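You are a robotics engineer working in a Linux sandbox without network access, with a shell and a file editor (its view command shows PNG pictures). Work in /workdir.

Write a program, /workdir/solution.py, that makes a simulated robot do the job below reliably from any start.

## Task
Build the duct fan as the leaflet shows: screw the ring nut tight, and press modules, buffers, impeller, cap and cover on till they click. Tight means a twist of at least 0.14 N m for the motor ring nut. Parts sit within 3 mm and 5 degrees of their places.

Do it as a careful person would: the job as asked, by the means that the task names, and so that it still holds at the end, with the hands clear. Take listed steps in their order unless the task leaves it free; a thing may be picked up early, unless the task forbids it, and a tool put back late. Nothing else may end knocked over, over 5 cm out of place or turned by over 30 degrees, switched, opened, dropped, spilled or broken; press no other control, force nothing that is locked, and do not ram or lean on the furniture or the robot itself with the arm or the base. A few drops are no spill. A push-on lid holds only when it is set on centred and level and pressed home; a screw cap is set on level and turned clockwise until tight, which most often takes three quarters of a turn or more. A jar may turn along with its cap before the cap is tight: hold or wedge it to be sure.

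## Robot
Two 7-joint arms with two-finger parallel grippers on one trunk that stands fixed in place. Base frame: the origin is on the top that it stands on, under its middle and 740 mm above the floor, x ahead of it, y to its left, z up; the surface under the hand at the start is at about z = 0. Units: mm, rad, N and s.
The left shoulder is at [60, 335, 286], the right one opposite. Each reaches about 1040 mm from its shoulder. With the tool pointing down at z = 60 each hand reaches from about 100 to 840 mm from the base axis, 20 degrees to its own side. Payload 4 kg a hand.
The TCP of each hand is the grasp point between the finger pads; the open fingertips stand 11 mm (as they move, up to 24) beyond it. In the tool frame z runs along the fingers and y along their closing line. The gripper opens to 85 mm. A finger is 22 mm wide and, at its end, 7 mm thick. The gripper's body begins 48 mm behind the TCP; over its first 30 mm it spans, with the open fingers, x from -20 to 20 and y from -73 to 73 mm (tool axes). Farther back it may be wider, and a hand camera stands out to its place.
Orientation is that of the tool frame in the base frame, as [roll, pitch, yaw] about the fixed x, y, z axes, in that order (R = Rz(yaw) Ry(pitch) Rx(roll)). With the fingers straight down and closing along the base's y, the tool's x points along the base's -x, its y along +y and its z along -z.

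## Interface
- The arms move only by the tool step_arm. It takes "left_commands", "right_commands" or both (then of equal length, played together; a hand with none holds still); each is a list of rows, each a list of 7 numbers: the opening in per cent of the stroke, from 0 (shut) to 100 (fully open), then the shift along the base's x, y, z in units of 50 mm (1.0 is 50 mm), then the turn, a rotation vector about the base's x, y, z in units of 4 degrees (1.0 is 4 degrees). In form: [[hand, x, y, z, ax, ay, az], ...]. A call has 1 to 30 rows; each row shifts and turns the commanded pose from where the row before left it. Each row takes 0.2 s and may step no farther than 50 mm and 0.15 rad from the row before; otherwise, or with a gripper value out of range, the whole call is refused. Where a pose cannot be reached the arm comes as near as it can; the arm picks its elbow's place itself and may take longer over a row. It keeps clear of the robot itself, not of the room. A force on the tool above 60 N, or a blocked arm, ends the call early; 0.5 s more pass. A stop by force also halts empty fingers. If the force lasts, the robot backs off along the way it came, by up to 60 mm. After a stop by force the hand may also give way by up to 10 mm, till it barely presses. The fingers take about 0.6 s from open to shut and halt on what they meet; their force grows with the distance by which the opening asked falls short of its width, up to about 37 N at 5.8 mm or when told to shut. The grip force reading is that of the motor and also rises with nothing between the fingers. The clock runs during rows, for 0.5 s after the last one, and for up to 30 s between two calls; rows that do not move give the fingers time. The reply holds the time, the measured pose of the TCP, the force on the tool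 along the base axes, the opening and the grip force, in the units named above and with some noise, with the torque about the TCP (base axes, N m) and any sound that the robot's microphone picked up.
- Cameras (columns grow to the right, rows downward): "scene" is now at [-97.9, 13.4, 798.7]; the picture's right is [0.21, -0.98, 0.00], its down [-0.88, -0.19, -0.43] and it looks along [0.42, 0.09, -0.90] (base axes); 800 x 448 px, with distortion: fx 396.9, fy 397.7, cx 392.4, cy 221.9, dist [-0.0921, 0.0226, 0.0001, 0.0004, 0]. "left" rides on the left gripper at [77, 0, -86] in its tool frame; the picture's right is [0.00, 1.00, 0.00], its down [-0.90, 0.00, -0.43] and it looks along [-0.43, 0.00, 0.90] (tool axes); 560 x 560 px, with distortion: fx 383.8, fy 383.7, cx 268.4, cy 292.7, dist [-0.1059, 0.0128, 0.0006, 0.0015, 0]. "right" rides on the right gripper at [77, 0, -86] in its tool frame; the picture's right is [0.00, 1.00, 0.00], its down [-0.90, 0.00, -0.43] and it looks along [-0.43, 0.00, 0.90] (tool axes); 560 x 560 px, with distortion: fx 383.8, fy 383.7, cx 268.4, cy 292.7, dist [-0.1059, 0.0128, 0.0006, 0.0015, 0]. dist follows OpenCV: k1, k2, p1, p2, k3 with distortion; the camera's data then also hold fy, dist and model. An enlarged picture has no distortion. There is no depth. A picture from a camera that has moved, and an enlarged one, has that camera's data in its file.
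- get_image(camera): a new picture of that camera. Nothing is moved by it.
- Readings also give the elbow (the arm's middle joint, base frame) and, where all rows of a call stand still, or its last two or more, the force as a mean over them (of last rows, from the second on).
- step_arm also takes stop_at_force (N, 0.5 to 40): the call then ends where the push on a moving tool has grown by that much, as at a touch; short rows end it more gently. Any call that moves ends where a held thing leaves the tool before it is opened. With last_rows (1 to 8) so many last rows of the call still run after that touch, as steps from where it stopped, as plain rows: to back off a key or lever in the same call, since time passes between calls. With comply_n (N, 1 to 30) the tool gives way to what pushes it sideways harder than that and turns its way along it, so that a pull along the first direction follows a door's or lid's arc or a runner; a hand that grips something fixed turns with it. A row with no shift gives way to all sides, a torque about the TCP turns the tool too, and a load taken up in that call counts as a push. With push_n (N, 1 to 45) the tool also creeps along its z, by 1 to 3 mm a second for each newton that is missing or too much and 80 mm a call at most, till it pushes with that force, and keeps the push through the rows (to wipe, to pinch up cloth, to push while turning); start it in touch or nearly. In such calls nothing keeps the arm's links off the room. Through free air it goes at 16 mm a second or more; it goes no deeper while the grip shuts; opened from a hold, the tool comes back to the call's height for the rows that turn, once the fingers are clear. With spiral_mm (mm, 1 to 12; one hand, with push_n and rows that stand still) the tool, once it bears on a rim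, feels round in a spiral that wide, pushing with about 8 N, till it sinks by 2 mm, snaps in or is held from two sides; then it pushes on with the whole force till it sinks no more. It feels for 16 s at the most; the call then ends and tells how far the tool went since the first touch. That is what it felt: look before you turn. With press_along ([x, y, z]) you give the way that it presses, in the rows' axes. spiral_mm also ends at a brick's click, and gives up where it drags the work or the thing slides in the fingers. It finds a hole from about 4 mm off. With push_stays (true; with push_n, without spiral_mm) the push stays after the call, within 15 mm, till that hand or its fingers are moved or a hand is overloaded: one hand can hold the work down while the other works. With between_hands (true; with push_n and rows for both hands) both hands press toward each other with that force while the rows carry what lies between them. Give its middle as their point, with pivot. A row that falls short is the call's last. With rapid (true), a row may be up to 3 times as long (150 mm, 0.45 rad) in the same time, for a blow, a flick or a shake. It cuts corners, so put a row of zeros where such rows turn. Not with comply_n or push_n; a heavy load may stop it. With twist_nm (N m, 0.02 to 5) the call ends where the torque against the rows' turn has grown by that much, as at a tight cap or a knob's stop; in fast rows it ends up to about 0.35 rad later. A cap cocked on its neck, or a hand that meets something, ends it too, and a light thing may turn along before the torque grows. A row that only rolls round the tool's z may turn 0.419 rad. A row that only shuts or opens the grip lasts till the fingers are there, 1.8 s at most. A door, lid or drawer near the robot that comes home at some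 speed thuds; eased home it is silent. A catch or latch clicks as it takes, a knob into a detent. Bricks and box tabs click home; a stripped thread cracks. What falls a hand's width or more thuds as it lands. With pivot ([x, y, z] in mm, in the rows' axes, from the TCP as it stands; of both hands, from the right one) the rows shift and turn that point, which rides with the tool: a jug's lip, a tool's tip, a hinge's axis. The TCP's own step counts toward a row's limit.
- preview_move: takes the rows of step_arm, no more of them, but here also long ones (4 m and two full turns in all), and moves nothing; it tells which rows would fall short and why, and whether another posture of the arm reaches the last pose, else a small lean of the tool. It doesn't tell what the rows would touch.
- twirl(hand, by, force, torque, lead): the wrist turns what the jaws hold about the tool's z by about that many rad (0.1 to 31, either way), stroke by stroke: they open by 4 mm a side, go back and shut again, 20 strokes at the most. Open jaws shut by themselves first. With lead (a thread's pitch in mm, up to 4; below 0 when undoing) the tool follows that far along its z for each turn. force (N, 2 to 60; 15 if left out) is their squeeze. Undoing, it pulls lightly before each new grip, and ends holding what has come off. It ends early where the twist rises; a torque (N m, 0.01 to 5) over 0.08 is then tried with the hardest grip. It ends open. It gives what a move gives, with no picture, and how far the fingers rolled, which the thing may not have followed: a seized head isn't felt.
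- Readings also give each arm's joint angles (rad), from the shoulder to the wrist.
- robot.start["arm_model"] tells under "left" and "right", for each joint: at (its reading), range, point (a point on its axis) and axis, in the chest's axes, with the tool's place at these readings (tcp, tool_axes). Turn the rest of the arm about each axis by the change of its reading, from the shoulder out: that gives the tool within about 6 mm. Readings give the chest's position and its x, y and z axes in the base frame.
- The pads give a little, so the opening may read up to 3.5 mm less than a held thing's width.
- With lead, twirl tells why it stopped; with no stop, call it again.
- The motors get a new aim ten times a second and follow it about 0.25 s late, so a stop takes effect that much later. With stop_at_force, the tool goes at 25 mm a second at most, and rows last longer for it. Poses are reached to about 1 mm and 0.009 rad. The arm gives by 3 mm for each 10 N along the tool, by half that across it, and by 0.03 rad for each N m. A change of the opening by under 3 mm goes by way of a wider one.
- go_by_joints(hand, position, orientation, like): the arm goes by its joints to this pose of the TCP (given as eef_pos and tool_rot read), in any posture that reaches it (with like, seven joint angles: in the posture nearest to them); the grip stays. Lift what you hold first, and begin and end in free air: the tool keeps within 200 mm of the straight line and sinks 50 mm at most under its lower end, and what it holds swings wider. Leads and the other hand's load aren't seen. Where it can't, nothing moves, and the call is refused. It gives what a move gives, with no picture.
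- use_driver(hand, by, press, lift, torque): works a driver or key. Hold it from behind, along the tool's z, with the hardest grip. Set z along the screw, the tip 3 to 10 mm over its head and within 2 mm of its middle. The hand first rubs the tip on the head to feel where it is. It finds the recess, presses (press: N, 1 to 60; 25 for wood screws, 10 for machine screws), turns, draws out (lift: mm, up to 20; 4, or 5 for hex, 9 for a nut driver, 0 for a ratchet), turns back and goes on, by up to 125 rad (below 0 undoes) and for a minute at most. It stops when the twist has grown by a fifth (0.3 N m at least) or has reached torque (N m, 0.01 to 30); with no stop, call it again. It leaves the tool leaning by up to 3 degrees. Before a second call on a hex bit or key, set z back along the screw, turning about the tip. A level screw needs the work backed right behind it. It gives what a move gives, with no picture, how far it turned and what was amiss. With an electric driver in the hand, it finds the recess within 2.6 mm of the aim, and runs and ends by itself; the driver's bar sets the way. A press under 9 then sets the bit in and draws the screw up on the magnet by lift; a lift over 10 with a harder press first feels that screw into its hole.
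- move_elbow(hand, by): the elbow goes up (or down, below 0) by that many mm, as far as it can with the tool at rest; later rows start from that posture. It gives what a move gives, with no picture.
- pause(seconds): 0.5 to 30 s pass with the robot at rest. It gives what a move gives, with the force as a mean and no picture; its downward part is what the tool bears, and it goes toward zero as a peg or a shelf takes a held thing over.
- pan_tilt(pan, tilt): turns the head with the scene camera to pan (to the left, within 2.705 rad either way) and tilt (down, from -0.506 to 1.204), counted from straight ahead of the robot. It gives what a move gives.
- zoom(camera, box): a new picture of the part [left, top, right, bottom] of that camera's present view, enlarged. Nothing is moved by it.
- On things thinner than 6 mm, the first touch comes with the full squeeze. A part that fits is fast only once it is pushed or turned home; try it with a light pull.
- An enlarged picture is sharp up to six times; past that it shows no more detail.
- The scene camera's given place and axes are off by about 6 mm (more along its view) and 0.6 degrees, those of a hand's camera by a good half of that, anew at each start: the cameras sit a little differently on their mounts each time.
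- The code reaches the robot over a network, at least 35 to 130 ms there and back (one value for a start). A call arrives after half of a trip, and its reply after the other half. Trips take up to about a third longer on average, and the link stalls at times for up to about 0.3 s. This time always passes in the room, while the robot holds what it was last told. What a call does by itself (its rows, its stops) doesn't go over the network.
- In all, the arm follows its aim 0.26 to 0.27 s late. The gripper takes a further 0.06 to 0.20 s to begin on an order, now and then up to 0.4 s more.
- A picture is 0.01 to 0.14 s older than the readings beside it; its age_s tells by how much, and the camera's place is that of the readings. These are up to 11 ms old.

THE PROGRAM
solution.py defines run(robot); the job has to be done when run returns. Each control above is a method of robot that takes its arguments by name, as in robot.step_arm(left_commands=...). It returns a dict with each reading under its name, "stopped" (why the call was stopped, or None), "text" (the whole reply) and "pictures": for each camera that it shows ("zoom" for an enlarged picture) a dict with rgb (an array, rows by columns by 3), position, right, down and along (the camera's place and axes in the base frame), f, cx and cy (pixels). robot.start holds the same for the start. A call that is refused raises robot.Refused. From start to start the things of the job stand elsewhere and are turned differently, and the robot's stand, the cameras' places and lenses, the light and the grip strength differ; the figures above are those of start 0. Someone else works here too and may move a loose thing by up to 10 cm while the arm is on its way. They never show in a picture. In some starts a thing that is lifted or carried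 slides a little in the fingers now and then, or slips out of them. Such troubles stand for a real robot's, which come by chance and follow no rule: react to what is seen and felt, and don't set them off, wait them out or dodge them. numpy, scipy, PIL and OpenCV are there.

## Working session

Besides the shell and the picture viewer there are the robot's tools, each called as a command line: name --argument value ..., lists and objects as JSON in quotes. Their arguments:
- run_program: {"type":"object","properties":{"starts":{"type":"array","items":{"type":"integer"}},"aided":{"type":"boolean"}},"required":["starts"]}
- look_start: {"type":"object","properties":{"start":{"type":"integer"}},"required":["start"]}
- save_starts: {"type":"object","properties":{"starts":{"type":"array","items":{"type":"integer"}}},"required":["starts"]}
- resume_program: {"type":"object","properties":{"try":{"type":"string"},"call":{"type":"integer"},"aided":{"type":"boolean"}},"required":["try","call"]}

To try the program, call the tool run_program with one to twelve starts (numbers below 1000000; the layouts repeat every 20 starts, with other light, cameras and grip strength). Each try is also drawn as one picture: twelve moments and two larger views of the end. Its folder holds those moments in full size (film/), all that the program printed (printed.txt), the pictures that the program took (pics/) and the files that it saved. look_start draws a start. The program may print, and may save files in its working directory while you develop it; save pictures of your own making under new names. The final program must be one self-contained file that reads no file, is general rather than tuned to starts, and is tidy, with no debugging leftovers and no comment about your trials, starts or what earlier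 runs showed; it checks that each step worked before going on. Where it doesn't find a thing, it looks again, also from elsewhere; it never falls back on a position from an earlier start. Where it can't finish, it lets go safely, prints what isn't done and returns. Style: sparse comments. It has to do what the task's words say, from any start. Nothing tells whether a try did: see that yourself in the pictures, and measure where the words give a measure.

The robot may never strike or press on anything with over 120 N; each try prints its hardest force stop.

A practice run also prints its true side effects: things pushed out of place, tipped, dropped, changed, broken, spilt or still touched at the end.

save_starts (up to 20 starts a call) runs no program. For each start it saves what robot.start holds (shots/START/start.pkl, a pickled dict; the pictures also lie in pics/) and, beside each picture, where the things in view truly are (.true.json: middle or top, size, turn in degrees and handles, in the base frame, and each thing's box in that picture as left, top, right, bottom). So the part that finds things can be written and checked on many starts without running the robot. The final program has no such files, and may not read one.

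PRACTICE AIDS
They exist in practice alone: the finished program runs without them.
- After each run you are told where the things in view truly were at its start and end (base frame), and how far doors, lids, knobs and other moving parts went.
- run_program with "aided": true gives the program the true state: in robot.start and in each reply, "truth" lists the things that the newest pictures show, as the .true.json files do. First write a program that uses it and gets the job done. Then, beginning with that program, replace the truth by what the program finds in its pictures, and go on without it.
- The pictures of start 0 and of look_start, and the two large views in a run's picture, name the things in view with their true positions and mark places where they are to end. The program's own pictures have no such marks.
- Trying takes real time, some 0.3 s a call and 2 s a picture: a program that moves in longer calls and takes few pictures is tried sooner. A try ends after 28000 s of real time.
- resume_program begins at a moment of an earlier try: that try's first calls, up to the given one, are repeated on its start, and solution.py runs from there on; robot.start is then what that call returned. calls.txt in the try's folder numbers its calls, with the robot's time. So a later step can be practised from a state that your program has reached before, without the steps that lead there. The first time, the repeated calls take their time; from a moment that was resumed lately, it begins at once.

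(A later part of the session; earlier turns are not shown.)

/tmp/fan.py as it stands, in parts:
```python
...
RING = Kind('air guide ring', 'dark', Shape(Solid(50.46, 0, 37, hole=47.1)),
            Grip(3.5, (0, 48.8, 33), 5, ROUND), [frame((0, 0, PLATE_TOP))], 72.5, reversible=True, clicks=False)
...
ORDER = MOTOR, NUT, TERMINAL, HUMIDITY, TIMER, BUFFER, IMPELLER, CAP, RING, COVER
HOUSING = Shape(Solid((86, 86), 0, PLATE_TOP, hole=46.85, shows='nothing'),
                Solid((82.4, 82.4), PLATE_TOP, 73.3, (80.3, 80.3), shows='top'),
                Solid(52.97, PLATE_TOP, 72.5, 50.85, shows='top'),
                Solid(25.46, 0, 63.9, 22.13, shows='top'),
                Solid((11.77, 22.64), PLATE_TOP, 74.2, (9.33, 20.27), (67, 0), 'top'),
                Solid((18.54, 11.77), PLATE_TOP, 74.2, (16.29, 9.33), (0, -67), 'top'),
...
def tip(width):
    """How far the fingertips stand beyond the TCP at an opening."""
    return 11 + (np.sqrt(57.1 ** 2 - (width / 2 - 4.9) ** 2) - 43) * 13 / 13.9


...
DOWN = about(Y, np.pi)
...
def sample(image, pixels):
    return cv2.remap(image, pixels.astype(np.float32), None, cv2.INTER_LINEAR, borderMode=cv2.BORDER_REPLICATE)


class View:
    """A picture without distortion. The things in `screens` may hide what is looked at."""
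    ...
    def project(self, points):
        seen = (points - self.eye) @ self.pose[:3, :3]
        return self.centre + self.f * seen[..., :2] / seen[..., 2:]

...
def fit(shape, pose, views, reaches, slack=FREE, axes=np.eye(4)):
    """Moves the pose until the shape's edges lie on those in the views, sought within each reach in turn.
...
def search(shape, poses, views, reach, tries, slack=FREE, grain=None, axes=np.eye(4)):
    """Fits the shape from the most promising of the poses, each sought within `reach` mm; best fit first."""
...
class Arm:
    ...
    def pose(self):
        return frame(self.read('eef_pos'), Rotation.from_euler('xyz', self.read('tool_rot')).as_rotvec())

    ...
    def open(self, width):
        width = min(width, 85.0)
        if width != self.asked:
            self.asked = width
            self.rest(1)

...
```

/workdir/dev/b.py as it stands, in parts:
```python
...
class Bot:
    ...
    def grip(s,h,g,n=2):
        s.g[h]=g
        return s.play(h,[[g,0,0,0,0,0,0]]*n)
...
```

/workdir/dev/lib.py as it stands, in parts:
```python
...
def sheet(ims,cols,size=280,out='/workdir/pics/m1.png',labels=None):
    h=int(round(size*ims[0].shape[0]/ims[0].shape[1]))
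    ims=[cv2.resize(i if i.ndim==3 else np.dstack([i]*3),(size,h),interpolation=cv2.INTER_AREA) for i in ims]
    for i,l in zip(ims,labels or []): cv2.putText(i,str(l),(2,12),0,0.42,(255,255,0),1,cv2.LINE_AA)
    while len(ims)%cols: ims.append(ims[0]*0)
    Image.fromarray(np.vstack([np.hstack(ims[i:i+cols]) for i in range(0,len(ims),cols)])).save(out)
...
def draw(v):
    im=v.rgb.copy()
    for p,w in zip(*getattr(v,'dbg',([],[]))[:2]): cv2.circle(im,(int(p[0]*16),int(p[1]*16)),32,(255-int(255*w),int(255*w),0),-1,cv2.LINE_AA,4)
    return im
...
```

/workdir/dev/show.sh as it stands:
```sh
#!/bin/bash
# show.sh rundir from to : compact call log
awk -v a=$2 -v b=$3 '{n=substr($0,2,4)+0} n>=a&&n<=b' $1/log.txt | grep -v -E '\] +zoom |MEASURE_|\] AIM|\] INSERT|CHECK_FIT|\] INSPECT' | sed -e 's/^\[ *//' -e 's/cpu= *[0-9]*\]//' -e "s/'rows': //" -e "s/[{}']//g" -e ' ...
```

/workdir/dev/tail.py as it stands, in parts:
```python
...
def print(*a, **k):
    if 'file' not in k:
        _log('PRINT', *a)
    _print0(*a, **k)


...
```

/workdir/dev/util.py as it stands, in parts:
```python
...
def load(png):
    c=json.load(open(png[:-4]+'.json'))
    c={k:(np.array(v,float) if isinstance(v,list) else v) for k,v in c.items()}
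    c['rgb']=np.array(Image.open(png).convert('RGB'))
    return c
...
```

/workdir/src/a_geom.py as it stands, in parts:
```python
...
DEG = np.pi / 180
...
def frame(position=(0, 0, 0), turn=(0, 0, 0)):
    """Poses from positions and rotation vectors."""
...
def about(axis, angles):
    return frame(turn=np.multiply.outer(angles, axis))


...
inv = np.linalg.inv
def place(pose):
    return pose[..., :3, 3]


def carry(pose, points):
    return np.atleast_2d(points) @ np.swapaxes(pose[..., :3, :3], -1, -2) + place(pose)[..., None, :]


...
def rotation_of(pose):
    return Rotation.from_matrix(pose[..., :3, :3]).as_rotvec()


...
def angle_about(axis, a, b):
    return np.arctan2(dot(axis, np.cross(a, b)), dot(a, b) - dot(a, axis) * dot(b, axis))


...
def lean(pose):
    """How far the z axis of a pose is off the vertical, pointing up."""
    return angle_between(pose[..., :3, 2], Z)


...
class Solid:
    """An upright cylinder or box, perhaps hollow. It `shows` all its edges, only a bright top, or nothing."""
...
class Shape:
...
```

```bash
cd /workdir; sed -i "s/-e 's\/true tilt\/tt\/'/-e 's\/true tilt\/tt\/' -e 's\/[a-z]* joints allow[^]]*\]\/\/' -e 's\/stopped in row \\\\([0-9]*\\\\) ([a-z]* hand): the force on the tool changed by as much as was asked[^|]*\/touch@\\\\1 \/'/" dev/show.sh; for r in "473 477" "510 518" "552 557" "615 622" "654 659" "719 726" "761 770" "806 812" "874 882" "919 926" "1140 1146"; do dev/show.sh runs/019_start16 $r 330 | grep -E 'stop_at|push_n|PRESS' ; echo; done
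```

```text
474 t= 740.2 right stop_at_force: 4, 8 open 0 d [ 0. 0. -11.89] r [ 0. -0. 0.] -> pos [392.2 26.8 105.7] F [-1.1 0.1 -1.1] Tz -0.03 open 17.9 q7 -2.354 STOP touch@6 | stopped in row 6 (right hand): the force on the tool changed by as much as was asked; the commanded pose now lies on the rows line, as far along as the tool got
475 t= 742.0 right push_n: 10, spiral_mm: 3, 6 open 0 d [0. 0. 0.] -> pos [392.3 27.1 101.3] F [-1.3 -0.5 1.9] Tz 0.0 open 17.9 q7 -2.363 STOP stopped in row 6 (right hand): it sank and bears again, or is held from two sides; the commanded pose is now the measured one | the right tool went since the first touch: [0.1, 0.7, -0.9]

515 t= 799.2 right stop_at_force: 4, 9 open 0 d [ 0. 0. -12.99] -> pos [326.6 -42.7 105.4] F [-0.2 1.2 0. ] Tz 0.02 open 18.0 q7 -0.777 STOP touch@8 | stopped in row 8 (right hand): the force on the tool changed by as much as was asked; the commanded pose now lies on the rows line, as far along as the tool got
516 t= 801.2 right push_n: 10, spiral_mm: 3, 6 open 0 d [0. 0. 0.] -> pos [325.7 -42.3 101.2] F [-0.9 1.4 1.5] Tz 0.01 open 18.0 q7 -0.787 STOP stopped in row 6 (right hand): it sank and bears again, or is held from two sides; the commanded pose is now the measured one | the right tool went since the first touch: [-0.7, 0.2, -0.

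555 t= 851.4 right stop_at_force: 4, 8 open 0 d [ 0. 0. -12.] r [ 0. -0. 0.] -> pos [324.4 91.9 102.6] F [-0.5 0.5 0.2] Tz 0.03 open 18.1 q7 -1.004 STOP touch@8 | heard: snap | stopped in row 8 (right hand): the force on the tool changed by as much as was asked; the commanded pose now lies on the rows line, as far along as the t

615 t= 939.9 right stop_at_force: 4, 3 open 0 d [ 0.62 -0.13 -11.1 ] r [-0.07 -0.05 0.17] -> pos [260.4 -41. 112.6] F [-0.7 0.5 0.4] Tz 0.02 open 16.6 q7 -0.201 
619 t= 944.7 right stop_at_force: 4, 12 open 0 d [ 0. 0. -17.] -> pos [260.3 -41.7 108.9] F [-0.4 -0.5 0.2] Tz -0.01 open 16.6 q7 -0.201 STOP touch@6 | stopped in row 6 (right hand): the force on the tool changed by as much as was asked; the commanded pose now lies on the rows line, as far along as the tool got
620 t= 952.8 right push_n: 10, spiral_mm: 3, 6 open 0 d [0. 0. 0.] -> pos [257.2 -42.8 97.6] F [0.3 0.8 0.8] Tz -0.02 open 16.6 q7 -0.22 STOP stopped in row 6 (right hand): it sank and bears again, or is held from two sides; the commanded pose is now the measured one | the right tool went since the first touch: [-3.3, -1.5, -10.

654 t= 999.9 right stop_at_force: 4, 3 open 0 d [ 0.27 -0.04 -11.77] r [-0.05 0.07 -0.09] -> pos [389.8 -41.6 114.7] F [-0.5 0.4 -0.2] Tz 0.01 open 18.0 q7 1.566 
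656 t=1002.9 right stop_at_force: 4, 12 open 0 d [ 0. 0. -16.97] r [ 0. 0. -0.] -> pos [389.5 -41.1 109.5] F [-1. 0.3 0.6] Tz -0.05 open 18.0 q7 1.564 STOP touch@7 | stopped in row 7 (right hand): the force on the tool changed by as much as was asked; the commanded pose now lies on the rows line, as far along as the tool got
657 t=1009.1 right push_n: 10, spiral_mm: 3, 6 open 0 d [0. 0. 0.] -> pos [392.3 -43.1 98.3] F [ 0.7 -0.9 1. ] Tz -0.01 open 17.6 q7 1.581 STOP stopped in row 6 (right hand): it sank and bears again, or is held from two sides; the commanded pose is now the measured one | the right tool went since the first touch: [2.8, -2.0, -10

719 t=1101.0 right stop_at_force: 4, 3 open 0 d [ 1.3 -0.37 -10.74] r [-0.01 -0.23 0.06] -> pos [389.3 90.9 114.4] F [0. 0.1 1. ] Tz -0.03 open 16.7 q7 2.168 
723 t=1106.1 right stop_at_force: 4, 12 open 0 d [ 0. 0. -16.96] -> pos [389. 89.5 109.2] F [-0.3 -0.3 0.6] Tz 0.0 open 16.7 q7 2.162 STOP touch@8 | stopped in row 8 (right hand): the force on the tool changed by as much as was asked; the commanded pose now lies on the rows line, as far along as the tool got
724 t=1115.5 right push_n: 10, spiral_mm: 3, 6 open 0 d [0. 0. 0.] -> pos [392.4 90.6 98.3] F [-1. 0.9 1.1] Tz 0.03 open 16.7 q7 2.162 STOP stopped in row 6 (right hand): it sank and bears again, or is held from two sides; the commanded pose is now the measured one | the right tool went since the first touch: [3.4, 1.1, -10.7] |

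761 t=1170.5 right stop_at_force: 4, 3 open 0 d [ -0.67 -0.76 -11.26] r [ 0.08 0.4 -0.47] -> pos [261.7 90.8 113.3] F [0.3 0.5 0.4] Tz -0.02 open 18.1 q7 -1.595 
765 t=1175.3 right stop_at_force: 4, 12 open 0 d [ 0. 0. -17.65] r [ 0. -0. 0.] -> pos [261.5 90. 109.3] F [0.3 0.1 1.4] Tz 0.0 open 18.1 q7 -1.593 STOP touch@6 | stopped in row 6 (right hand): the force on the tool changed by as much as was asked; the commanded pose now lies on the rows line, as far along as the tool got
766 t=1183.9 right push_n: 10, spiral_mm: 3, 6 open 0 d [0. 0. 0.] -> pos [258.5 90.1 99.2] F [-0.2 -0.3 0.7] Tz -0.01 open 17.5 q7 -1.62 STOP stopped in row 6 (right hand): it sank and bears again, or is held from two sides; the commanded pose is now the measured one | the right tool went since the first touch: [-3.0, -0.2, -9.
767 t=1186.1 right push_n: 10, 8 open 0 d [0. 0. 0.] -> pos [258.8 90.7 98.1] F [-1.3 -0.7 9.9] Tz -0.06 open 17.5 q7 -1.618 
768 t=1188.3 right push_n: 15, 8 open 0 d [0. 0. 0.] -> pos [258.1 91.3 97.4] F [-2.4 -3.2 16.5] Tz -0.04 open 17.5 q7 -1.618 | heard: snap

807 t=1234.8 right stop_at_force: 4, 3 open 0 d [ -0.77 0.49 -11.61] r [-0.22 0.21 0.13] -> pos [321.6 25.2 152.2] F [ 0.9 0.3 -0.8] Tz 0.01 open 39.2 q7 -1.45 
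810 t=1242.4 right stop_at_force: 4, 25 open 0 d [ 0. 0. -37.31] r [ 0. 0. -0.] -> pos [323.5 25.9 117.9] F [ 1. -0.4 -2.4] Tz -0.02 open 39.2 q7 -1.457 STOP touch@25 | heard: snap | stopped in row 25 (right hand): the force on the tool changed by as much as was asked; the commanded pose now lies on the rows line, as far along a

879 t=1334.2 left stop_at_force: 4, 9 open 0 d [ 0. 0. -13.09] r [ 0. 0. -0.] -> pos [325.2 25.3 132.4] F [-0.5 -0.2 0.8] Tz -0.01 open 23.5 q7 2.007 STOP touch@8 | stopped in row 8 (left hand): the force on the tool changed by as much as was asked; the commanded pose now lies on the rows line, as far along as the tool got
880 t=1336.3 left push_n: 10, 8 open 0 d [0. 0. 0.] -> pos [325.3 25. 131.5] F [-0.9 0.8 10. ] Tz 0.0 open 23.5 q7 2.004 | heard: snap

923 t=1391.1 left stop_at_force: 4, 7 open 0 d [ 0. 0. -10.1] -> pos [284.5 49.3 120.7] F [-0.4 -0.9 0.8] Tz 0.0 open 4.4 q7 1.204 STOP touch@7 | stopped in row 7 (left hand): the force on the tool changed by as much as was asked; the commanded pose now lies on the rows line, as far along as the tool got
924 t=1392.9 left push_n: 5, 6 open 0 d [0. 0. 0.] -> pos [284.6 49.2 120.6] F [-0.4 0.6 4.3] Tz -0.01 open 4.4 q7 1.204 

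1140 t=1778.5 right stop_at_force: 4, 3 open 0 d [-0.26 -0.08 -9.37] r [-0.01 -0.46 0.03] -> pos [324.8 25.6 158. ] F [-0.3 -0.5 -1.5] Tz -0.01 open 41.9 q7 1.422 
1143 t=1782.2 right stop_at_force: 4, 7 open 0 d [ 0. 0. -10.27] -> pos [324.8 26. 150.7] F [-0.5 -0.6 -0.4] Tz 0.0 open 41.9 q7 1.421 STOP touch@6 | stopped in row 6 (right hand): the force on the tool changed by as much as was asked; the commanded pose now lies on the rows line, as far along as the tool got
1144 t=1784.4 right push_n: 10, 8 open 0 d [0. 0. 0.] -> pos [325. 25.8 149.5] F [ 0.6 -4.3 9.1] Tz 0.0 open 41.9 q7 1.419 | heard: snap
```

```bash
cd /workdir; cat >> dev/lib.py <<'E'
def kept(run): return pickle.load(open(glob.glob(f'/workdir/runs/{run}*/kept.pkl')[0],'rb'))
def kview(k):
    v=View(cv2.imdecode(k['rgb'],1),k['pose'],k['f'],k['centre'])
    v.screens=[(Shape(*[Solid(*s) for s in ss]),p) for ss,p in k['screens']]
    return v
def kind_of(name): return next(k for k in ORDER if name.endswith(k.name.replace(' ','_')))
def over(v,shape,pose):
    fit(shape,pose,[v],[0.7],np.full(6,1e-5)); return draw(v)
E
cd dev; export OMP_NUM_THREADS=1; ulimit -v 2500000; timeout 300 python3 - <<'E'
from lib import *
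K=kept('019'); ims=[];L=[]
for name,k in K.items():
    if 'load' not in name: continue
    kind=kind_of(name); pose,tool=k['extra']; v=kview(k['views'][0]); held=inv(tool)@pose
    if lean(held@DOWN)>7*DEG: continue
    yaw=angle_about(Z,X,(DOWN@held)[:3,0])
    z0=tip(kind.grip.width)-kind.grip.depth+kind.grip.centre[2]
    nom=frame((0,-48.8*(kind is RING),z0))@DOWN@about(Z,yaw)
    f=search(kind.shape,(tool@nom)[None],[v],7,1,np.array([9,9,9,.0005,.0005,.02]),0.5,axes=tool)[0]
    g=fit(kind.shape,f.pose,[v],[1,.8,.6,.6,.6],np.array([9,9,9,.0005,.1,.02]),tool)
    print(name[:22].ljust(22),place(inv(tool)@f.pose)-place(nom),f'{f.support:.2f} | tilt free',place(inv(tool)@g.pose)-place(nom),f'{lean(inv(tool)@g.pose@DOWN)/DEG:.1f} {g.support:.2f}')
    if name[:4] in 'd005 d012 d059 d067 d075 d083 d093 d101 d111 d119 d127 d139 d147 d181 d133':
        ims.append(over(v,kind.shape,f.pose)); L.append(name)
sheet(ims,5,330,labels=L)
E
```

```text
d002_load_motor        [-4.9   0.36 -0.83] 0.56 | tilt free [-4.89  0.35 -0.64] 0.1 0.52
d003_load_motor        [-5.01  0.34 -0.89] 0.61 | tilt free [-5.02  0.32 -0.9 ] 0.0 0.57
d005_load_motor        [-4.52 -0.06 -0.32] 0.61 | tilt free [-4.56 -0.04 -0.49] 0.2 0.57
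d010_load_motor        [-1.18  0.76 -0.1 ] 0.61 | tilt free [-1.14  0.74 -0.09] 0.1 0.55
d012_load_motor        [-0.44  1.15  0.72] 0.68 | tilt free [-0.46  1.13  0.55] 0.1 0.64
d013_load_motor        [-0.32  0.25  0.7 ] 0.71 | tilt free [-0.35  0.25  0.68] 0.1 0.67
d015_load_motor        [-0.27  0.61  0.68] 0.70 | tilt free [-0.3   0.61  0.51] 0.2 0.66
d018_load_motor        [-0.31  0.6   0.68] 0.62 | tilt free [-0.3   0.56  0.79] 0.1 0.58
d019_load_motor        [-0.77  0.63  0.8 ] 0.63 | tilt free [-0.78  0.61  0.7 ] 0.1 0.60
d022_load_motor        [-1.32  0.07  1.74] 0.68 | tilt free [-1.34  0.07  1.5 ] 0.2 0.64
d023_load_motor        [-1.03  0.1   1.75] 0.68 | tilt free [-1.04  0.1   1.54] 0.2 0.64
d025_load_motor        [-1.22  0.61  1.84] 0.63 | tilt free [-1.25  0.6   1.62] 0.2 0.60
d030_load_motor        [-0.37  0.42  0.31] 0.63 | tilt free [-0.4   0.4  -0.07] 0.3 0.58
d031_load_motor        [-0.77  0.08  0.42] 0.65 | tilt free [-0.82  0.09  0.01] 0.4 0.60
d033_load_motor        [-0.47  0.12  0.25] 0.65 | tilt free [-0.5   0.12 -0.18] 0.3 0.61
d038_load_motor        [-0.    0.23  0.57] 0.64 | tilt free [-0.07  0.22  0.13] 0.4 0.61
d039_load_motor        [-0.2   0.14  0.54] 0.61 | tilt free [-0.31  0.16 -0.02] 0.5 0.59
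d041_load_motor        [-0.12 -0.02  0.14] 0.63 | tilt free [-0.2  -0.04 -0.82] 0.8 0.60
d048_load_motor        [-0.59  0.67 -0.17] 0.63 | tilt free [-0.57  0.65 -0.06] 0.1 0.60
d049_load_motor        [-0.83  0.84 -0.45] 0.63 | tilt free [-0.84  0.82 -0.51] 0.1 0.59
d051_load_motor        [-0.87  0.67 -0.17] 0.65 | tilt free [-0.9   0.65 -0.35] 0.2 0.61
d056_load_ring_nut     [ 0.62 -0.13 -1.01] 0.54 | tilt free [ 0.74 -0.12 -1.16] 0.1 0.48
d057_load_ring_nut     [ 0.6  -0.34 -1.39] 0.54 | tilt free [ 0.68 -0.33 -1.49] 0.1 0.48
d059_load_ring_nut     [ 0.85 -0.11 -1.24] 0.53 | tilt free [ 1.03 -0.11 -1.42] 0.3 0.47
d064_load_terminal_blo [ 0.34 -0.38 -1.12] 0.65 | tilt free [ 0.33 -0.37 -1.08] 0.0 0.60
d065_load_terminal_blo [ 0.55 -0.64 -0.9 ] 0.62 | tilt free [ 0.62 -0.62 -0.81] 0.5 0.57
d067_load_terminal_blo [ 0.77 -0.39 -1.54] 0.58 | tilt free [ 1.08 -0.37 -1.59] 0.9 0.59
d072_load_humidity_mod [-2.43 -1.28  0.24] 0.45 | tilt free [-1.74 -1.23  0.1 ] 1.7 0.60
d073_load_humidity_mod [-1.13 -0.87 -1.26] 0.72 | tilt free [ 0.07 -0.84 -2.27] 1.1 0.71
d075_load_humidity_mod [-1.05 -1.19 -1.28] 0.73 | tilt free [-0.42 -1.2  -1.76] 0.7 0.70
d080_load_timer_module [ 0.37 -0.75  0.1 ] 0.79 | tilt free [ 0.4  -0.76  0.05] 0.0 0.74
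d081_load_timer_module [-0.25 -1.34 -0.31] 0.72 | tilt free [-0.11 -1.35 -0.48] 0.1 0.68
d083_load_timer_module [-0.18 -0.94 -0.34] 0.71 | tilt free [ 0.14 -0.95 -0.65] 0.3 0.68
d090_load_rubber_buffe [-1.92 -1.45  0.28] 0.63 | tilt free [-1.98 -1.43  0.71] 1.8 0.63
d091_load_rubber_buffe [-0.9  -0.94  0.4 ] 0.62 | tilt free [-0.8  -0.87  0.03] 1.1 0.63
d093_load_rubber_buffe [-1.19 -1.04  0.17] 0.57 | tilt free [-1.02 -0.95 -0.2 ] 0.8 0.54
d098_load_rubber_buffe [ 0.43 -1.05  0.53] 0.71 | tilt free [ 0.56 -1.05  0.2 ] 0.8 0.70
d099_load_rubber_buffe [ 0.76 -0.01  0.41] 0.68 | tilt free [ 0.89 -0.02  0.02] 1.0 0.69
d101_load_rubber_buffe [ 1.04 -0.29  0.75] 0.68 | tilt free [ 1.16 -0.28  0.4 ] 0.8 0.66
d108_load_rubber_buffe [-0.03 -0.62  0.13] 0.71 | tilt free [-0.09 -0.61 -0.12] 1.2 0.76
d109_load_rubber_buffe [-0.41  0.1   0.45] 0.69 | tilt free [-0.37  0.09  0.16] 1.0 0.72
d111_load_rubber_buffe [-0.5  -0.11 -0.06] 0.66 | tilt free [-0.42 -0.11 -0.36] 0.9 0.68
d116_load_rubber_buffe [-0.99 -0.7   0.33] 0.71 | tilt free [-0.87 -0.69 -0.05] 1.1 0.72
d117_load_rubber_buffe [-0.81 -0.93  0.46] 0.73 | tilt free [-0.84 -0.92  0.26] 0.9 0.75
d119_load_rubber_buffe [-0.86 -0.7   0.4 ] 0.61 | tilt free [-0.86 -0.68  0.18] 1.0 0.65
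d124_load_impeller     [ 1.25 -0.87 -0.19] 0.62 | tilt free [ 1.34 -0.86 -0.25] 0.2 0.58
d125_load_impeller     [ 1.11 -1.02  0.06] 0.59 | tilt free [ 1.23 -1.03  0.12] 0.4 0.56
d127_load_impeller     [ 1.56 -1.02  0.16] 0.58 | tilt free [ 1.69 -1.02  0.22] 0.5 0.55
d132_load_shaft_cap    [0.71 1.05 0.61] 0.53 | tilt free [0.62 1.05 0.59] 0.7 0.50
d133_load_shaft_cap    [ 1.1  0.6 -0.3] 0.58 | tilt free [ 1.05  0.58 -0.32] 0.5 0.55
d136_load_shaft_cap    [-0.27  0.02 -0.09] 0.55 | tilt free [-0.22  0.01 -0.24] 0.3 0.52
d137_load_shaft_cap    [-0.09 -0.12 -0.26] 0.62 | tilt free [-0.06 -0.12 -0.3 ] 0.0 0.59
d139_load_shaft_cap    [ 0.05  0.19 -0.2 ] 0.61 | tilt free [ 0.16  0.17 -0.39] 0.0 0.60
d144_load_air_guide_ri [-0.59  1.52 -0.81] 0.61 | tilt free [-0.63  1.53 -0.8 ] 0.1 0.53
d145_load_air_guide_ri [-0.27  0.94 -0.2 ] 0.69 | tilt free [-0.2   0.98 -0.26] 0.1 0.64
d147_load_air_guide_ri [-0.35  1.32 -0.15] 0.74 | tilt free [-0.3   1.34 -0.17] 0.1 0.70
d178_load_cover        [-0.63 -0.82 -1.44] 0.71 | tilt free [-0.69 -0.83 -1.38] 0.1 0.73
d179_load_cover        [-0.91  0.06 -1.41] 0.66 | tilt free [-0.92  0.06 -1.41] 0.0 0.67
d181_load_cover        [-0.45 -0.22 -1.66] 0.69 | tilt free [-0.46 -0.22 -1.65] 0.0 0.69
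```

View /workdir/pics/m1.png

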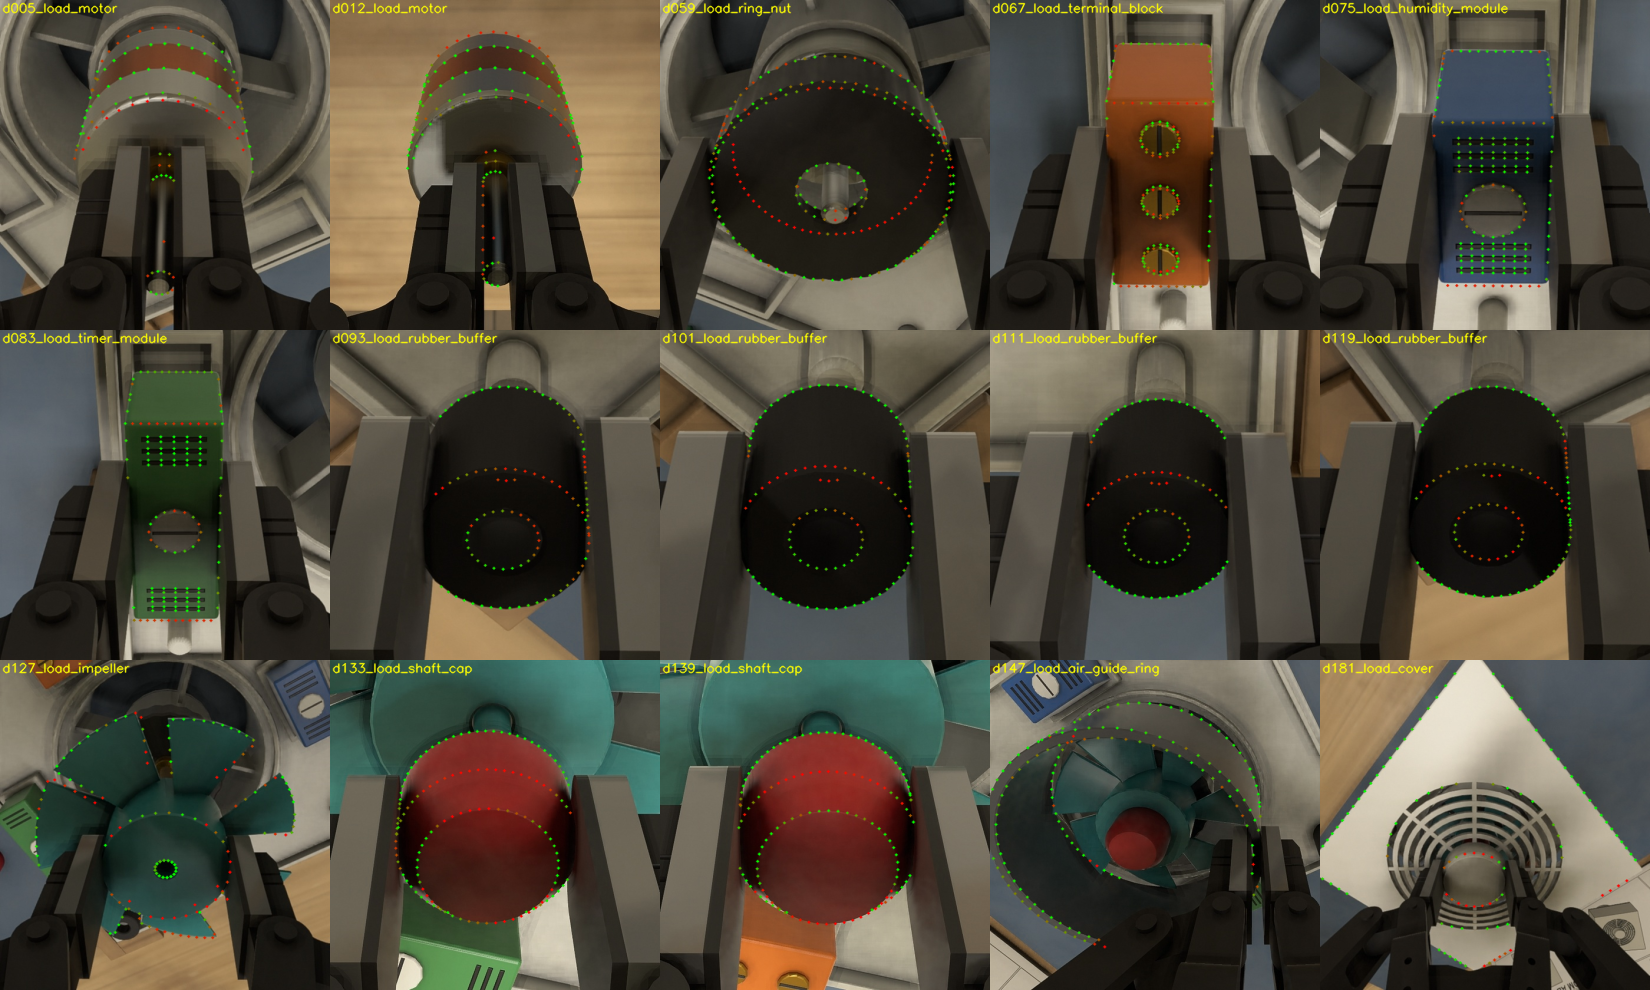

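```bash
cd /workdir/dev; export OMP_NUM_THREADS=1; ulimit -v 2500000; timeout 300 python3 - <<'E'
from lib import *
K=kept('019'); ims=[];L=[]
for name,k in K.items():
    if 'load' not in name or not 89<int(name[1:4])<120: continue
    pose,tool=k['extra']; v=k['views'][0]; m=inv(tool)@v['pose']
    print(name,place(m),rotation_of(m)/DEG)
    V=kview(v)
    # rectify to the tool's plane x=11 (finger side facing camera)
    g=np.stack(np.meshgrid([11.],np.arange(-20,20,.1),np.arange(30,5,-.1),indexing='ij'),-1)[0].transpose(1,0,2)
    im=sample(V.rgb,V.project(carry(tool,g.reshape(-1,3))).reshape(*g.shape[:2],2))
    im=np.clip(im*1.8,0,255).astype(np.uint8); im[:,[110,200,290]]=255,0,0
    ims.append(im); L.append(name)
sheet(ims,4,400,labels=L)
E
cd ..; dev/show.sh runs/019_start16 641 650 200; sed -n '641,648p' runs/019_start16/calls.txt | cut -c1-200
```

```text
d090_load_rubber_buffer [ 82.79   1.5  -93.34] [-19.93 -19.99  88.37]
d091_load_rubber_buffer [ 83.51   2.29 -93.16] [-19.78 -20.06  88.34]
d093_load_rubber_buffer [ 83.29   2.19 -93.3 ] [-19.8  -20.09  88.29]
d098_load_rubber_buffer [ 83.25   1.92 -93.27] [-19.88 -20.11  88.28]
d099_load_rubber_buffer [ 83.13   2.76 -93.3 ] [-19.85 -19.96  88.32]
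d101_load_rubber_buffer [ 83.49   2.53 -93.11] [-19.85 -19.95  88.32]
d106_load_rubber_buffer [ 82.88   1.99 -93.31] [-19.96 -20.04  88.35]
d108_load_rubber_buffer [ 83.51   2.24 -93.45] [-19.85 -20.02  88.32]
d109_load_rubber_buffer [ 83.1    2.84 -93.12] [-19.89 -19.94  88.35]
d111_load_rubber_buffer [ 83.04   2.56 -93.66] [-19.9  -19.92  88.35]
d116_load_rubber_buffer [ 82.78   2.18 -93.17] [-19.92 -20.08  88.29]
d117_load_rubber_buffer [ 82.76   2.36 -93.2 ] [-19.85 -20.06  88.62]
d119_load_rubber_buffer [ 82.93   2.33 -93.21] [-19.91 -20.09  88.35]
641 t= 982.1 = load rubber buffer sup 0.76 ev 52 d098_load_rubber_buffer in tool [ 0.21 -1.06 32.3 ] [ -3.77 -0.01 -179.96] mid [ 371.8 -363.48 120.39] lean 2.2 err [-2.2 0.52 -1.61] tt 0
642 t= 987.5 go_by_joints right [390. -40. 161.] -> pos [389.6 -38.8 160.9] F [ 1.2 0.3 -0.5] Tz 0.01 open 18.0 q7 1.578 
643 t= 987.5 = load rubber buffer sup 0.72 ev 48 d099_load_rubber_buffer in tool [ 0.28 -0.07 32.56] [ 4.05 -0.02 179.95] mid [390.42 -39.66 136.26] lean 0.1 err [ 1.42 -1.66 -1.74] tt 2
644 t= 987.5 = housing True right sup 0.56 ev 79 d100_housing [324.14 24.53 0.48] [-0.01 0.01 -0.08] [[324.0, 24.0, 44.0]]
645 t= 989.7 right 2 open 0 d [-0.34 -1.88 0. ] r [-0.06 0.06 -0.08] -> pos [389.3 -41.9 160.7] F [-0.8 -0.8 0.4] Tz 0.01 open 18.0 q7 1.581 
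646 t= 990.7 right 2 open 0 d [-0.04 1.22 0.2 ] r [-0.06 0.06 -0.08] -> pos [389.4 -40. 160.5] F [-0.2 0.4 0.1] Tz 0.03 open 18.0 q7 1.585 
647 t= 991.7 right 2 open 0 d [-0.14 -0.68 0.4 ] r [-0.1 -0.48 0.05] -> pos [389.3 -40.9 160.8] F [-0.3 -0.4 1. ] Tz 0.0 open 18.0 q7 1.578 
648 t= 994.1 right stop_at_force: 4, 9 open 0 d [ -0.04 0.22 -34.78] r [-0.06 0.06 -0.08] -> pos [389.1 -41.3 126.7] F [-0.7 -0.3 0.3] Tz -0.01 open 18.0 q7 1.569 
649 t= 994.1 = load rubber buffer sup 0.59 ev 33 d101_load_rubber_buffer in tool [ 0.79 -0.11 32.57] [ 4.04 -0.02 179.95] mid [389.53 -41.83 102.03] lean 0.1 err [ 1.53 -1.83 -1.97] tt 2
650 t= 994.1 = housing True right sup 0.57 ev 65 d102_housing [324.16 24.4 0.26] [-0. 0.01 -0.09] [[324.0, 24.0, 44.0]]
641 982.2 s zoom
642 987.5 s go_by_joints
643 987.5 s zoom
644 987.9 s zoom
645 989.7 s step_arm
646 990.7 s step_arm
647 991.7 s step_arm
648 994.1 s step_arm
```

View /workdir/pics/m1.png

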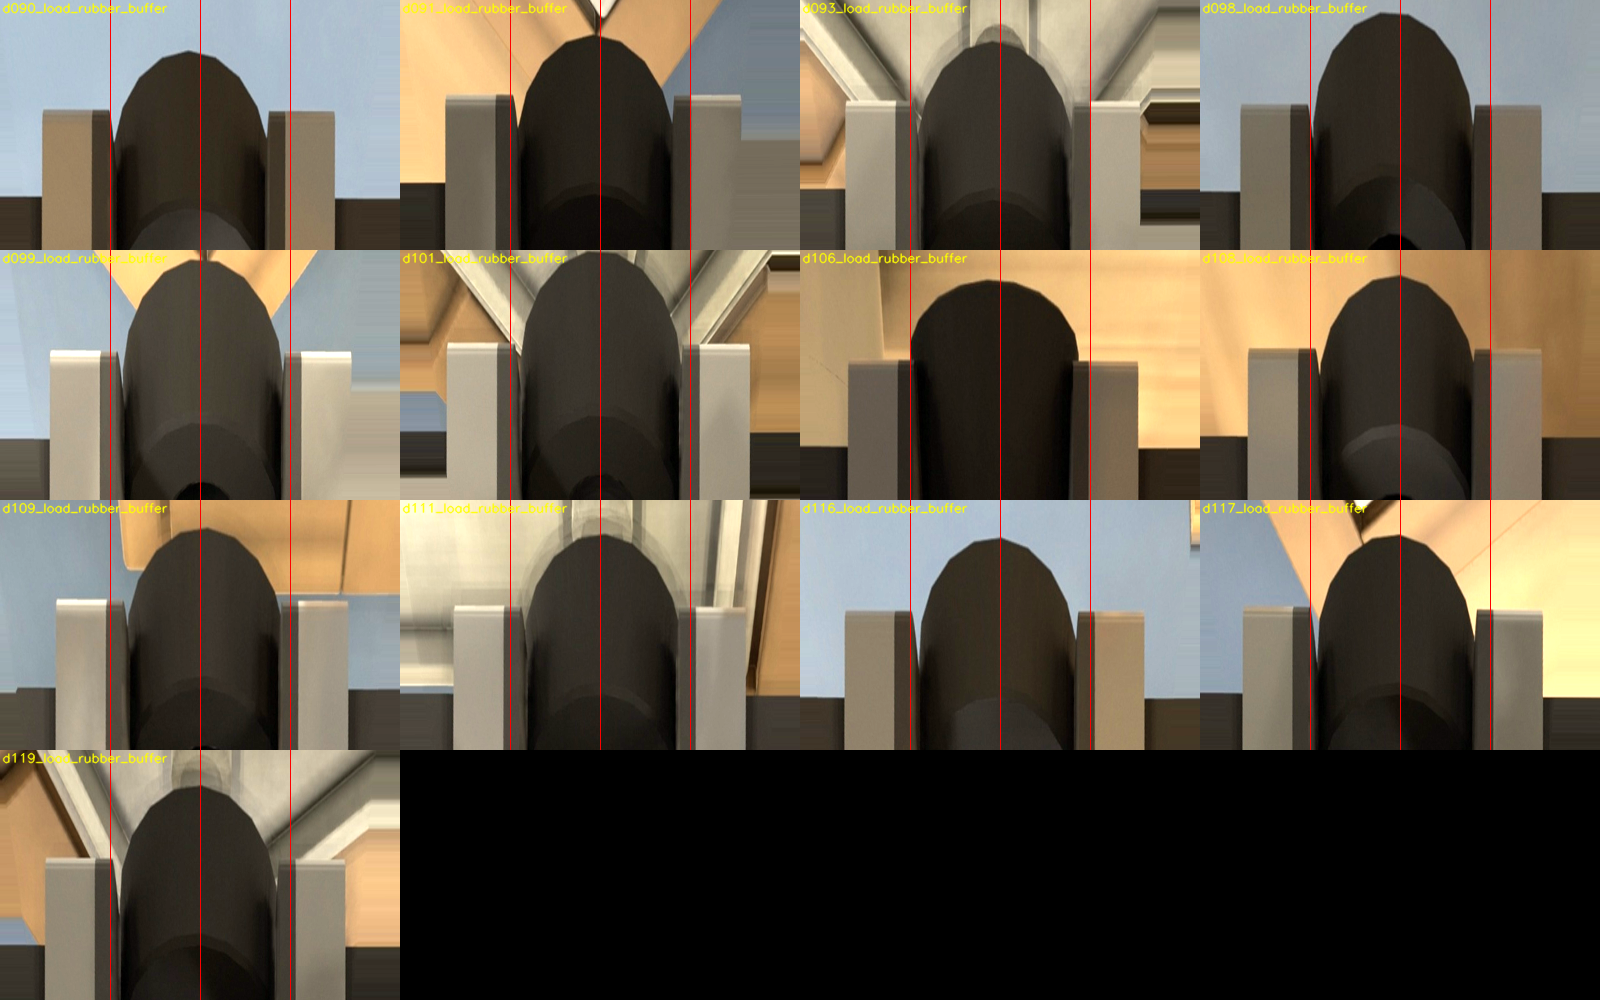

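```bash
cd /workdir; python3 - <<'E'
import re,numpy as np
np.set_printoptions(precision=2,suppress=True,linewidth=170)
vec=lambda s:np.array(s.split(),float)
cmd={}; out=[]
for l in open('runs/019_start16/log.txt'):
    m=re.search(r'(step_arm|go_by_joints) (left|right) (.*) -> pos \[([^\]]*)\]',l)
    if not m: continue
    n=int(l[1:5]); side=m[2]; pos=vec(m[4])
    if m[1]=='go_by_joints':
        cmd[side]=None; last=pos; chain=[]; out.append(chain); cum=np.zeros(3); chain.append((n,'go',pos,np.zeros(3))); ok=True
    elif ok:
        d=vec(re.search(r' d \[([^\]]*)\]',l)[1])
        if 'STOP' in l or 'push_n' in l: ok=False; continue
        cum=cum+d; chain.append((n,'feel' if 'stop_at' in l else 'open' if not d.any() else 'glide',pos-cum,d))
res={}
for c in out:
    if len(c)<6: continue
    P=np.array([x[2] for x in c]); mu=P.mean(0)
    for x in c: res.setdefault(x[1],[]).append(x[2]-mu)
for k,v in res.items(): print(k,len(v),np.mean(v,0),np.std(v,0))
for c in [c for c in out if len(c)>9][8:11]:
    P=np.array([x[2] for x in c]); mu=P.mean(0)
    for x in c: print(x[0],x[1],x[3],x[2]-mu)
    print()
E
```

```text
go 48 [-0.09  0.01 -0.04] [0.33 0.36 0.51]
feel 96 [-0.05  0.   -0.11] [0.43 0.45 0.43]
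glide 338 [0.01 0.01 0.03] [0.44 0.45 0.45]
open 30 [ 0.19 -0.12  0.03] [0.4  0.34 0.44]
248 go [0. 0. 0.] [ 0.02 -0.52  0.28]
251 glide [0.97 0.79 0.  ] [-0.15  0.59  0.28]
252 glide [ 0.17 -1.11  0.  ] [-0.22  0.7  -0.82]
253 feel [  0.07  -0.11 -49.16] [0.21 0.11 0.03]
256 glide [-0.56  0.83  0.  ] [-0.13  0.18  0.84]
257 glide [ 0.34 -0.07 -0.8 ] [-0.27  0.05 -0.17]
258 feel [  0.14   0.13 -10.66] [ 0.09 -0.08 -1.  ]
259 glide [-0.36  0.13  0.84] [ 0.85 -0.21  0.06]
260 glide [-0.76  0.13 -1.06] [ 0.11 -0.54  0.12]
261 glide [ 0.74  0.33 -0.06] [-0.63 -0.87  0.27]
262 glide [ 0.74  0.33 -0.16] [-0.17 -0.1  -0.37]
263 glide [-0.46 -0.77  0.64] [0.29 0.67 0.49]

275 go [0. 0. 0.] [ 0.03 -0.57  0.66]
276 feel [-0.06  0.41  1.9 ] [0.19 0.32 0.06]
278 glide [ 0.04 -0.58  0.59] [ 0.45 -0.6   0.17]
279 glide [-0.26  0.92 -0.11] [ 0.51 -0.72  0.38]
280 glide [-0.06  0.12 -0.21] [0.47 0.26 0.39]
281 glide [ 0.04 -0.98 -0.01] [-0.87 -0.06  0.3 ]
282 glide [1.34 0.32 0.09] [-0.61 -0.78  0.01]
283 feel [ -0.26   0.72 -32.94] [-0.65  0.6  -0.55]
284 open [0. 0. 0.] [-0.55  0.1  -0.35]
285 glide [ 0.    0.   82.18] [ 0.45  0.9  -0.33]
287 glide [0.  0.  7.2] [ 0.55  0.6  -0.73]

298 go [0. 0. 0.] [ 0.04  0.51 -0.05]
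299 feel [  0.19  -0.41 -30.02] [-0.75  0.52 -0.13]
301 glide [0.84 0.4  0.07] [-0.39 -0.48  0.1 ]
302 glide [-0.36  1.   -0.23] [-0.13 -0.08  0.13]
303 glide [-0.26 -0.4  -0.03] [-0.07  0.22  0.36]
304 glide [-0.06 -0.3  -0.23] [ 0.09 -0.58  0.59]
305 glide [-0.16  0.8  -0.23] [ 0.25 -0.08  0.42]
306 feel [ -0.16  -0.5  -33.06] [-0.09 -0.18 -0.52]
307 open [0. 0. 0.] [ 0.21 -0.18 -0.42]
308 glide [  0.     0.   114.95] [ 0.81  0.32 -0.47]
```

```bash
cd /workdir; dev/show.sh runs/019_start16 440 1149 150 | grep '= housing' | awk '{$2="";$3="";$4="";$5="";print}'; cd dev; export OMP_NUM_THREADS=1; timeout 100 python3 - <<'E'
from lib import *
K=kept('019'); ims=[];L=[]
for name,k in K.items():
    if name[:4] in 'd092 d094 d095 d100 d102 d103 d112 d120':
        ims.append(over(kview(k['views'][0]),HOUSING,k['extra'][0])); L.append(name)
sheet(ims,4,450,labels=L)
E
```

```text
462     True right sup 0.55 ev 108 d066_housing [325.56 25.87 0.56] [ 0.03 -0.02 0.38] [[325.0, 25.0, 44.0]]
468     True right sup 0.47 ev 54 d068_housing [325.53 26.06 0.72] [ 0.03 -0.01 0.39] [[325.0, 25.0, 44.0]]
478     True right sup 0.46 ev 59 d069_housing [325.55 25.96 0.55] [0.03 0.01 0.08] [[325.0, 25.0, 44.0]]
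498     True right sup 0.54 ev 98 d074_housing [325.17 25.6 0.34] [0.04 0.01 0.07] [[325.0, 25.0, 44.0]]
503     True right sup 0.42 ev 33 d076_housing [325.09 25.9 0.29] [0.03 0.01 0.07] [[325.0, 25.0, 44.0]]
519     True right sup 0.48 ev 66 d077_housing [325.48 25.67 0.44] [0.02 0.01 0.14] [[325.0, 25.0, 44.0]]
538     True right sup 0.55 ev 97 d082_housing [325.01 25.88 0.62] [0.02 0.01 0.17] [[325.0, 25.0, 44.0]]
546     True right sup 0.47 ev 54 d084_housing [324.83 25.85 0.55] [0.01 0.01 0.16] [[325.0, 25.0, 44.0]]
558     True right sup 0.47 ev 59 d085_housing [324.72 25.59 0.77] [0. 0.01 0.2 ] [[325.0, 25.0, 44.0]]
602     True right sup 0.51 ev 65 d092_housing [325.16 25.41 0.13] [-0. 0.01 0.25] [[325.0, 25.0, 44.0]]
609     True right sup 0.50 ev 53 d094_housing [324.98 25.52 0.53] [-0.01 0.01 0.25] [[325.0, 25.0, 44.0]]
623     True right sup 0.47 ev 53 d095_housing [324.01 24.93 0.56] [-0.01 0. -0.11] [[324.0, 24.0, 44.0]]
644     True right sup 0.56 ev 79 d100_housing [324.14 24.53 0.48] [-0.01 0.01 -0.08] [[324.0, 24.0, 44.0]]
650     True right sup 0.57 ev 65 d102_housing [324.16 24.4 0.26] [-0. 0.01 -0.09] [[324.0, 24.0, 44.0]]
660     right sup 0.54 ev 62 d103_housing [325.21 24.41 0.36] [-0. 0.01 -0.13] [[325.0, 24.0, 44.0]]
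705     right sup 0.48 ev 56 d110_housing [325.39 24.56 -0.02] [-0. 0.01 -0.12] [[325.0, 24.0, 44.0]]
713     right sup 0.52 ev 49 d112_housing [325.26 24.18 -0.03] [ 0. 0.01 -0.03] [[325.0, 24.0, 44.0]]
727     right sup 0.51 ev 52 d113_housing [325.87 24.96 0.19] [ 0.01 0.01 -0.21] [[326.0, 25.0, 44.0]]
747     right sup 0.51 ev 59 d118_housing [325.43 25.35 0.82] [ 0. 0.01 -0.22] [[326.0, 25.0, 44.0]]
755     right sup 0.55 ev 54 d120_housing [325.49 25.37 0.63] [-0. 0.01 -0.31] [[326.0, 25.0, 44.0]]
771     right sup 0.56 ev 58 d121_housing [324.45 25.4 0.81] [-0. 0.01 -0.35] [[325.0, 25.0, 44.0]]
793     right sup 0.47 ev 44 d126_housing [324.37 25.86 0.4 ] [-0.01 0.02 -0.3 ] [[325.0, 25.0, 44.0]]
801     right sup 0.46 ev 44 d128_housing [324.61 25.79 0.33] [-0.01 0.02 -0.33] [[325.0, 25.0, 44.0]]
813     right sup 0.45 ev 48 d129_housing [325.46 26.03 0.66] [-0.02 0.02 -0.31] [[325.0, 25.0, 44.0]]
835     left sup 0.48 ev 54 d134_housing [324.63 25.25 -0.37] [0.02 0.05 0.11] [[325.0, 25.0, 44.0]]
860     left sup 0.53 ev 63 d138_housing [325.54 25.15 -0.62] [0.02 0.06 0.09] [[325.0, 25.0, 44.0]]
867     left sup 0.55 ev 70 d140_housing [325.4 24.95 -0.66] [0.02 0.06 0.12] [[325.0, 25.0, 44.0]]
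883     left sup 0.54 ev 66 d141_housing [325.23 25.42 -0.79] [0.01 0.07 0.08] [[325.0, 25.0, 44.0]]
907     left sup 0.48 ev 46 d146_housing [325.18 25.69 -0.35] [0.01 0.07 0.09] [[325.0, 25.0, 44.0]]
911     left sup 0.41 ev 20 d148_housing [324.86 25.78 -0.49] [0.01 0.07 0.1 ] [[325.0, 25.0, 44.0]]
927     left sup 0.48 ev 35 d149_housing [325.05 25.78 -0.76] [0.01 0.06 0.05] [[325.0, 25.0, 44.0]]
935     left sup 0.46 ev 38 d152_housing [325.08 25.56 -1.14] [0.01 0.06 0.1 ] [[325.0, 25.0, 44.0]]
939     right sup 0.41 ev 29 d153_housing [324.92 25.34 0.45] [-0.02 0.02 -0.32] [[325.0, 25.0, 44.0]]
962     left sup 0.48 ev 51 d156_housing [325. 25.38 -0.61] [0. 0.06 0.06] [[325.0, 25.0, 44.0]]
966     right sup 0.43 ev 37 d157_housing [325.11 25.42 0.41] [-0.02 0.02 -0.26] [[325.0, 25.0, 44.0]]
992     left sup 0.46 ev 43 d160_housing [324.84 25.49 -0.55] [-0. 0.06 0.1 ] [[325.0, 25.0, 44.0]]
996     right sup 0.43 ev 39 d161_housing [325.23 25.58 0.74] [-0.02 0.02 -0.27] [[325.0, 25.0, 44.0]]
1018     left sup 0.42 ev 32 d164_housing [324.72 25.78 -0.52] [-0. 0.06 0.09] [[325.0, 25.0, 44.0]]
1022     right sup 0.44 ev 39 d165_housing [325.2 25.37 0.52] [-0.02 0.02 -0.33] [[325.0, 25.0, 44.0]]
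1051     left sup 0.44 ev 39 d168_housing [324.55 25.42 -0.65] [-0. 0.06 0.08] [[325.0, 25.0, 44.0]]
1055     right sup 0.44 ev 41 d169_housing [325.16 25.6 0.43] [-0.02 0.03 -0.3 ] [[325.0, 25.0, 44.0]]
1080     left sup 0.48 ev 47 d172_housing [325.11 25.72 -0.82] [-0. 0.06 0.09] [[325.0, 25.0, 44.0]]
1084     right sup 0.46 ev 45 d173_housing [325.14 25.42 0.31] [-0.01 0.03 -0.29] [[325.0, 25.0, 44.0]]
1109     left sup 0.47 ev 45 d176_housing [324.93 25.67 -0.66] [-0. 0.06 0.09] [[325.0, 25.0, 44.0]]
1113     right sup 0.41 ev 31 d177_housing [324.8 25.66 0.5 ] [-0.02 0.03 -0.28] [[325.0, 25.0, 44.0]]
1127     right sup 0.00 ev -1 d180_housing [329.07 25.78 1.48] [-0.02 0.03 -0.28] [[325.0, 25.0, 44.0]]
1135     right sup 0.00 ev -1 d182_housing [327.75 26.49 1.08] [-0.02 0.03 -0.28] [[325.0, 25.0, 44.0]]
1147     right sup 0.00 ev -1 d183_housing [327.63 24.31 1.63] [-0.02 0.03 -0.28] [[325.0, 25.0, 44.0]]
```

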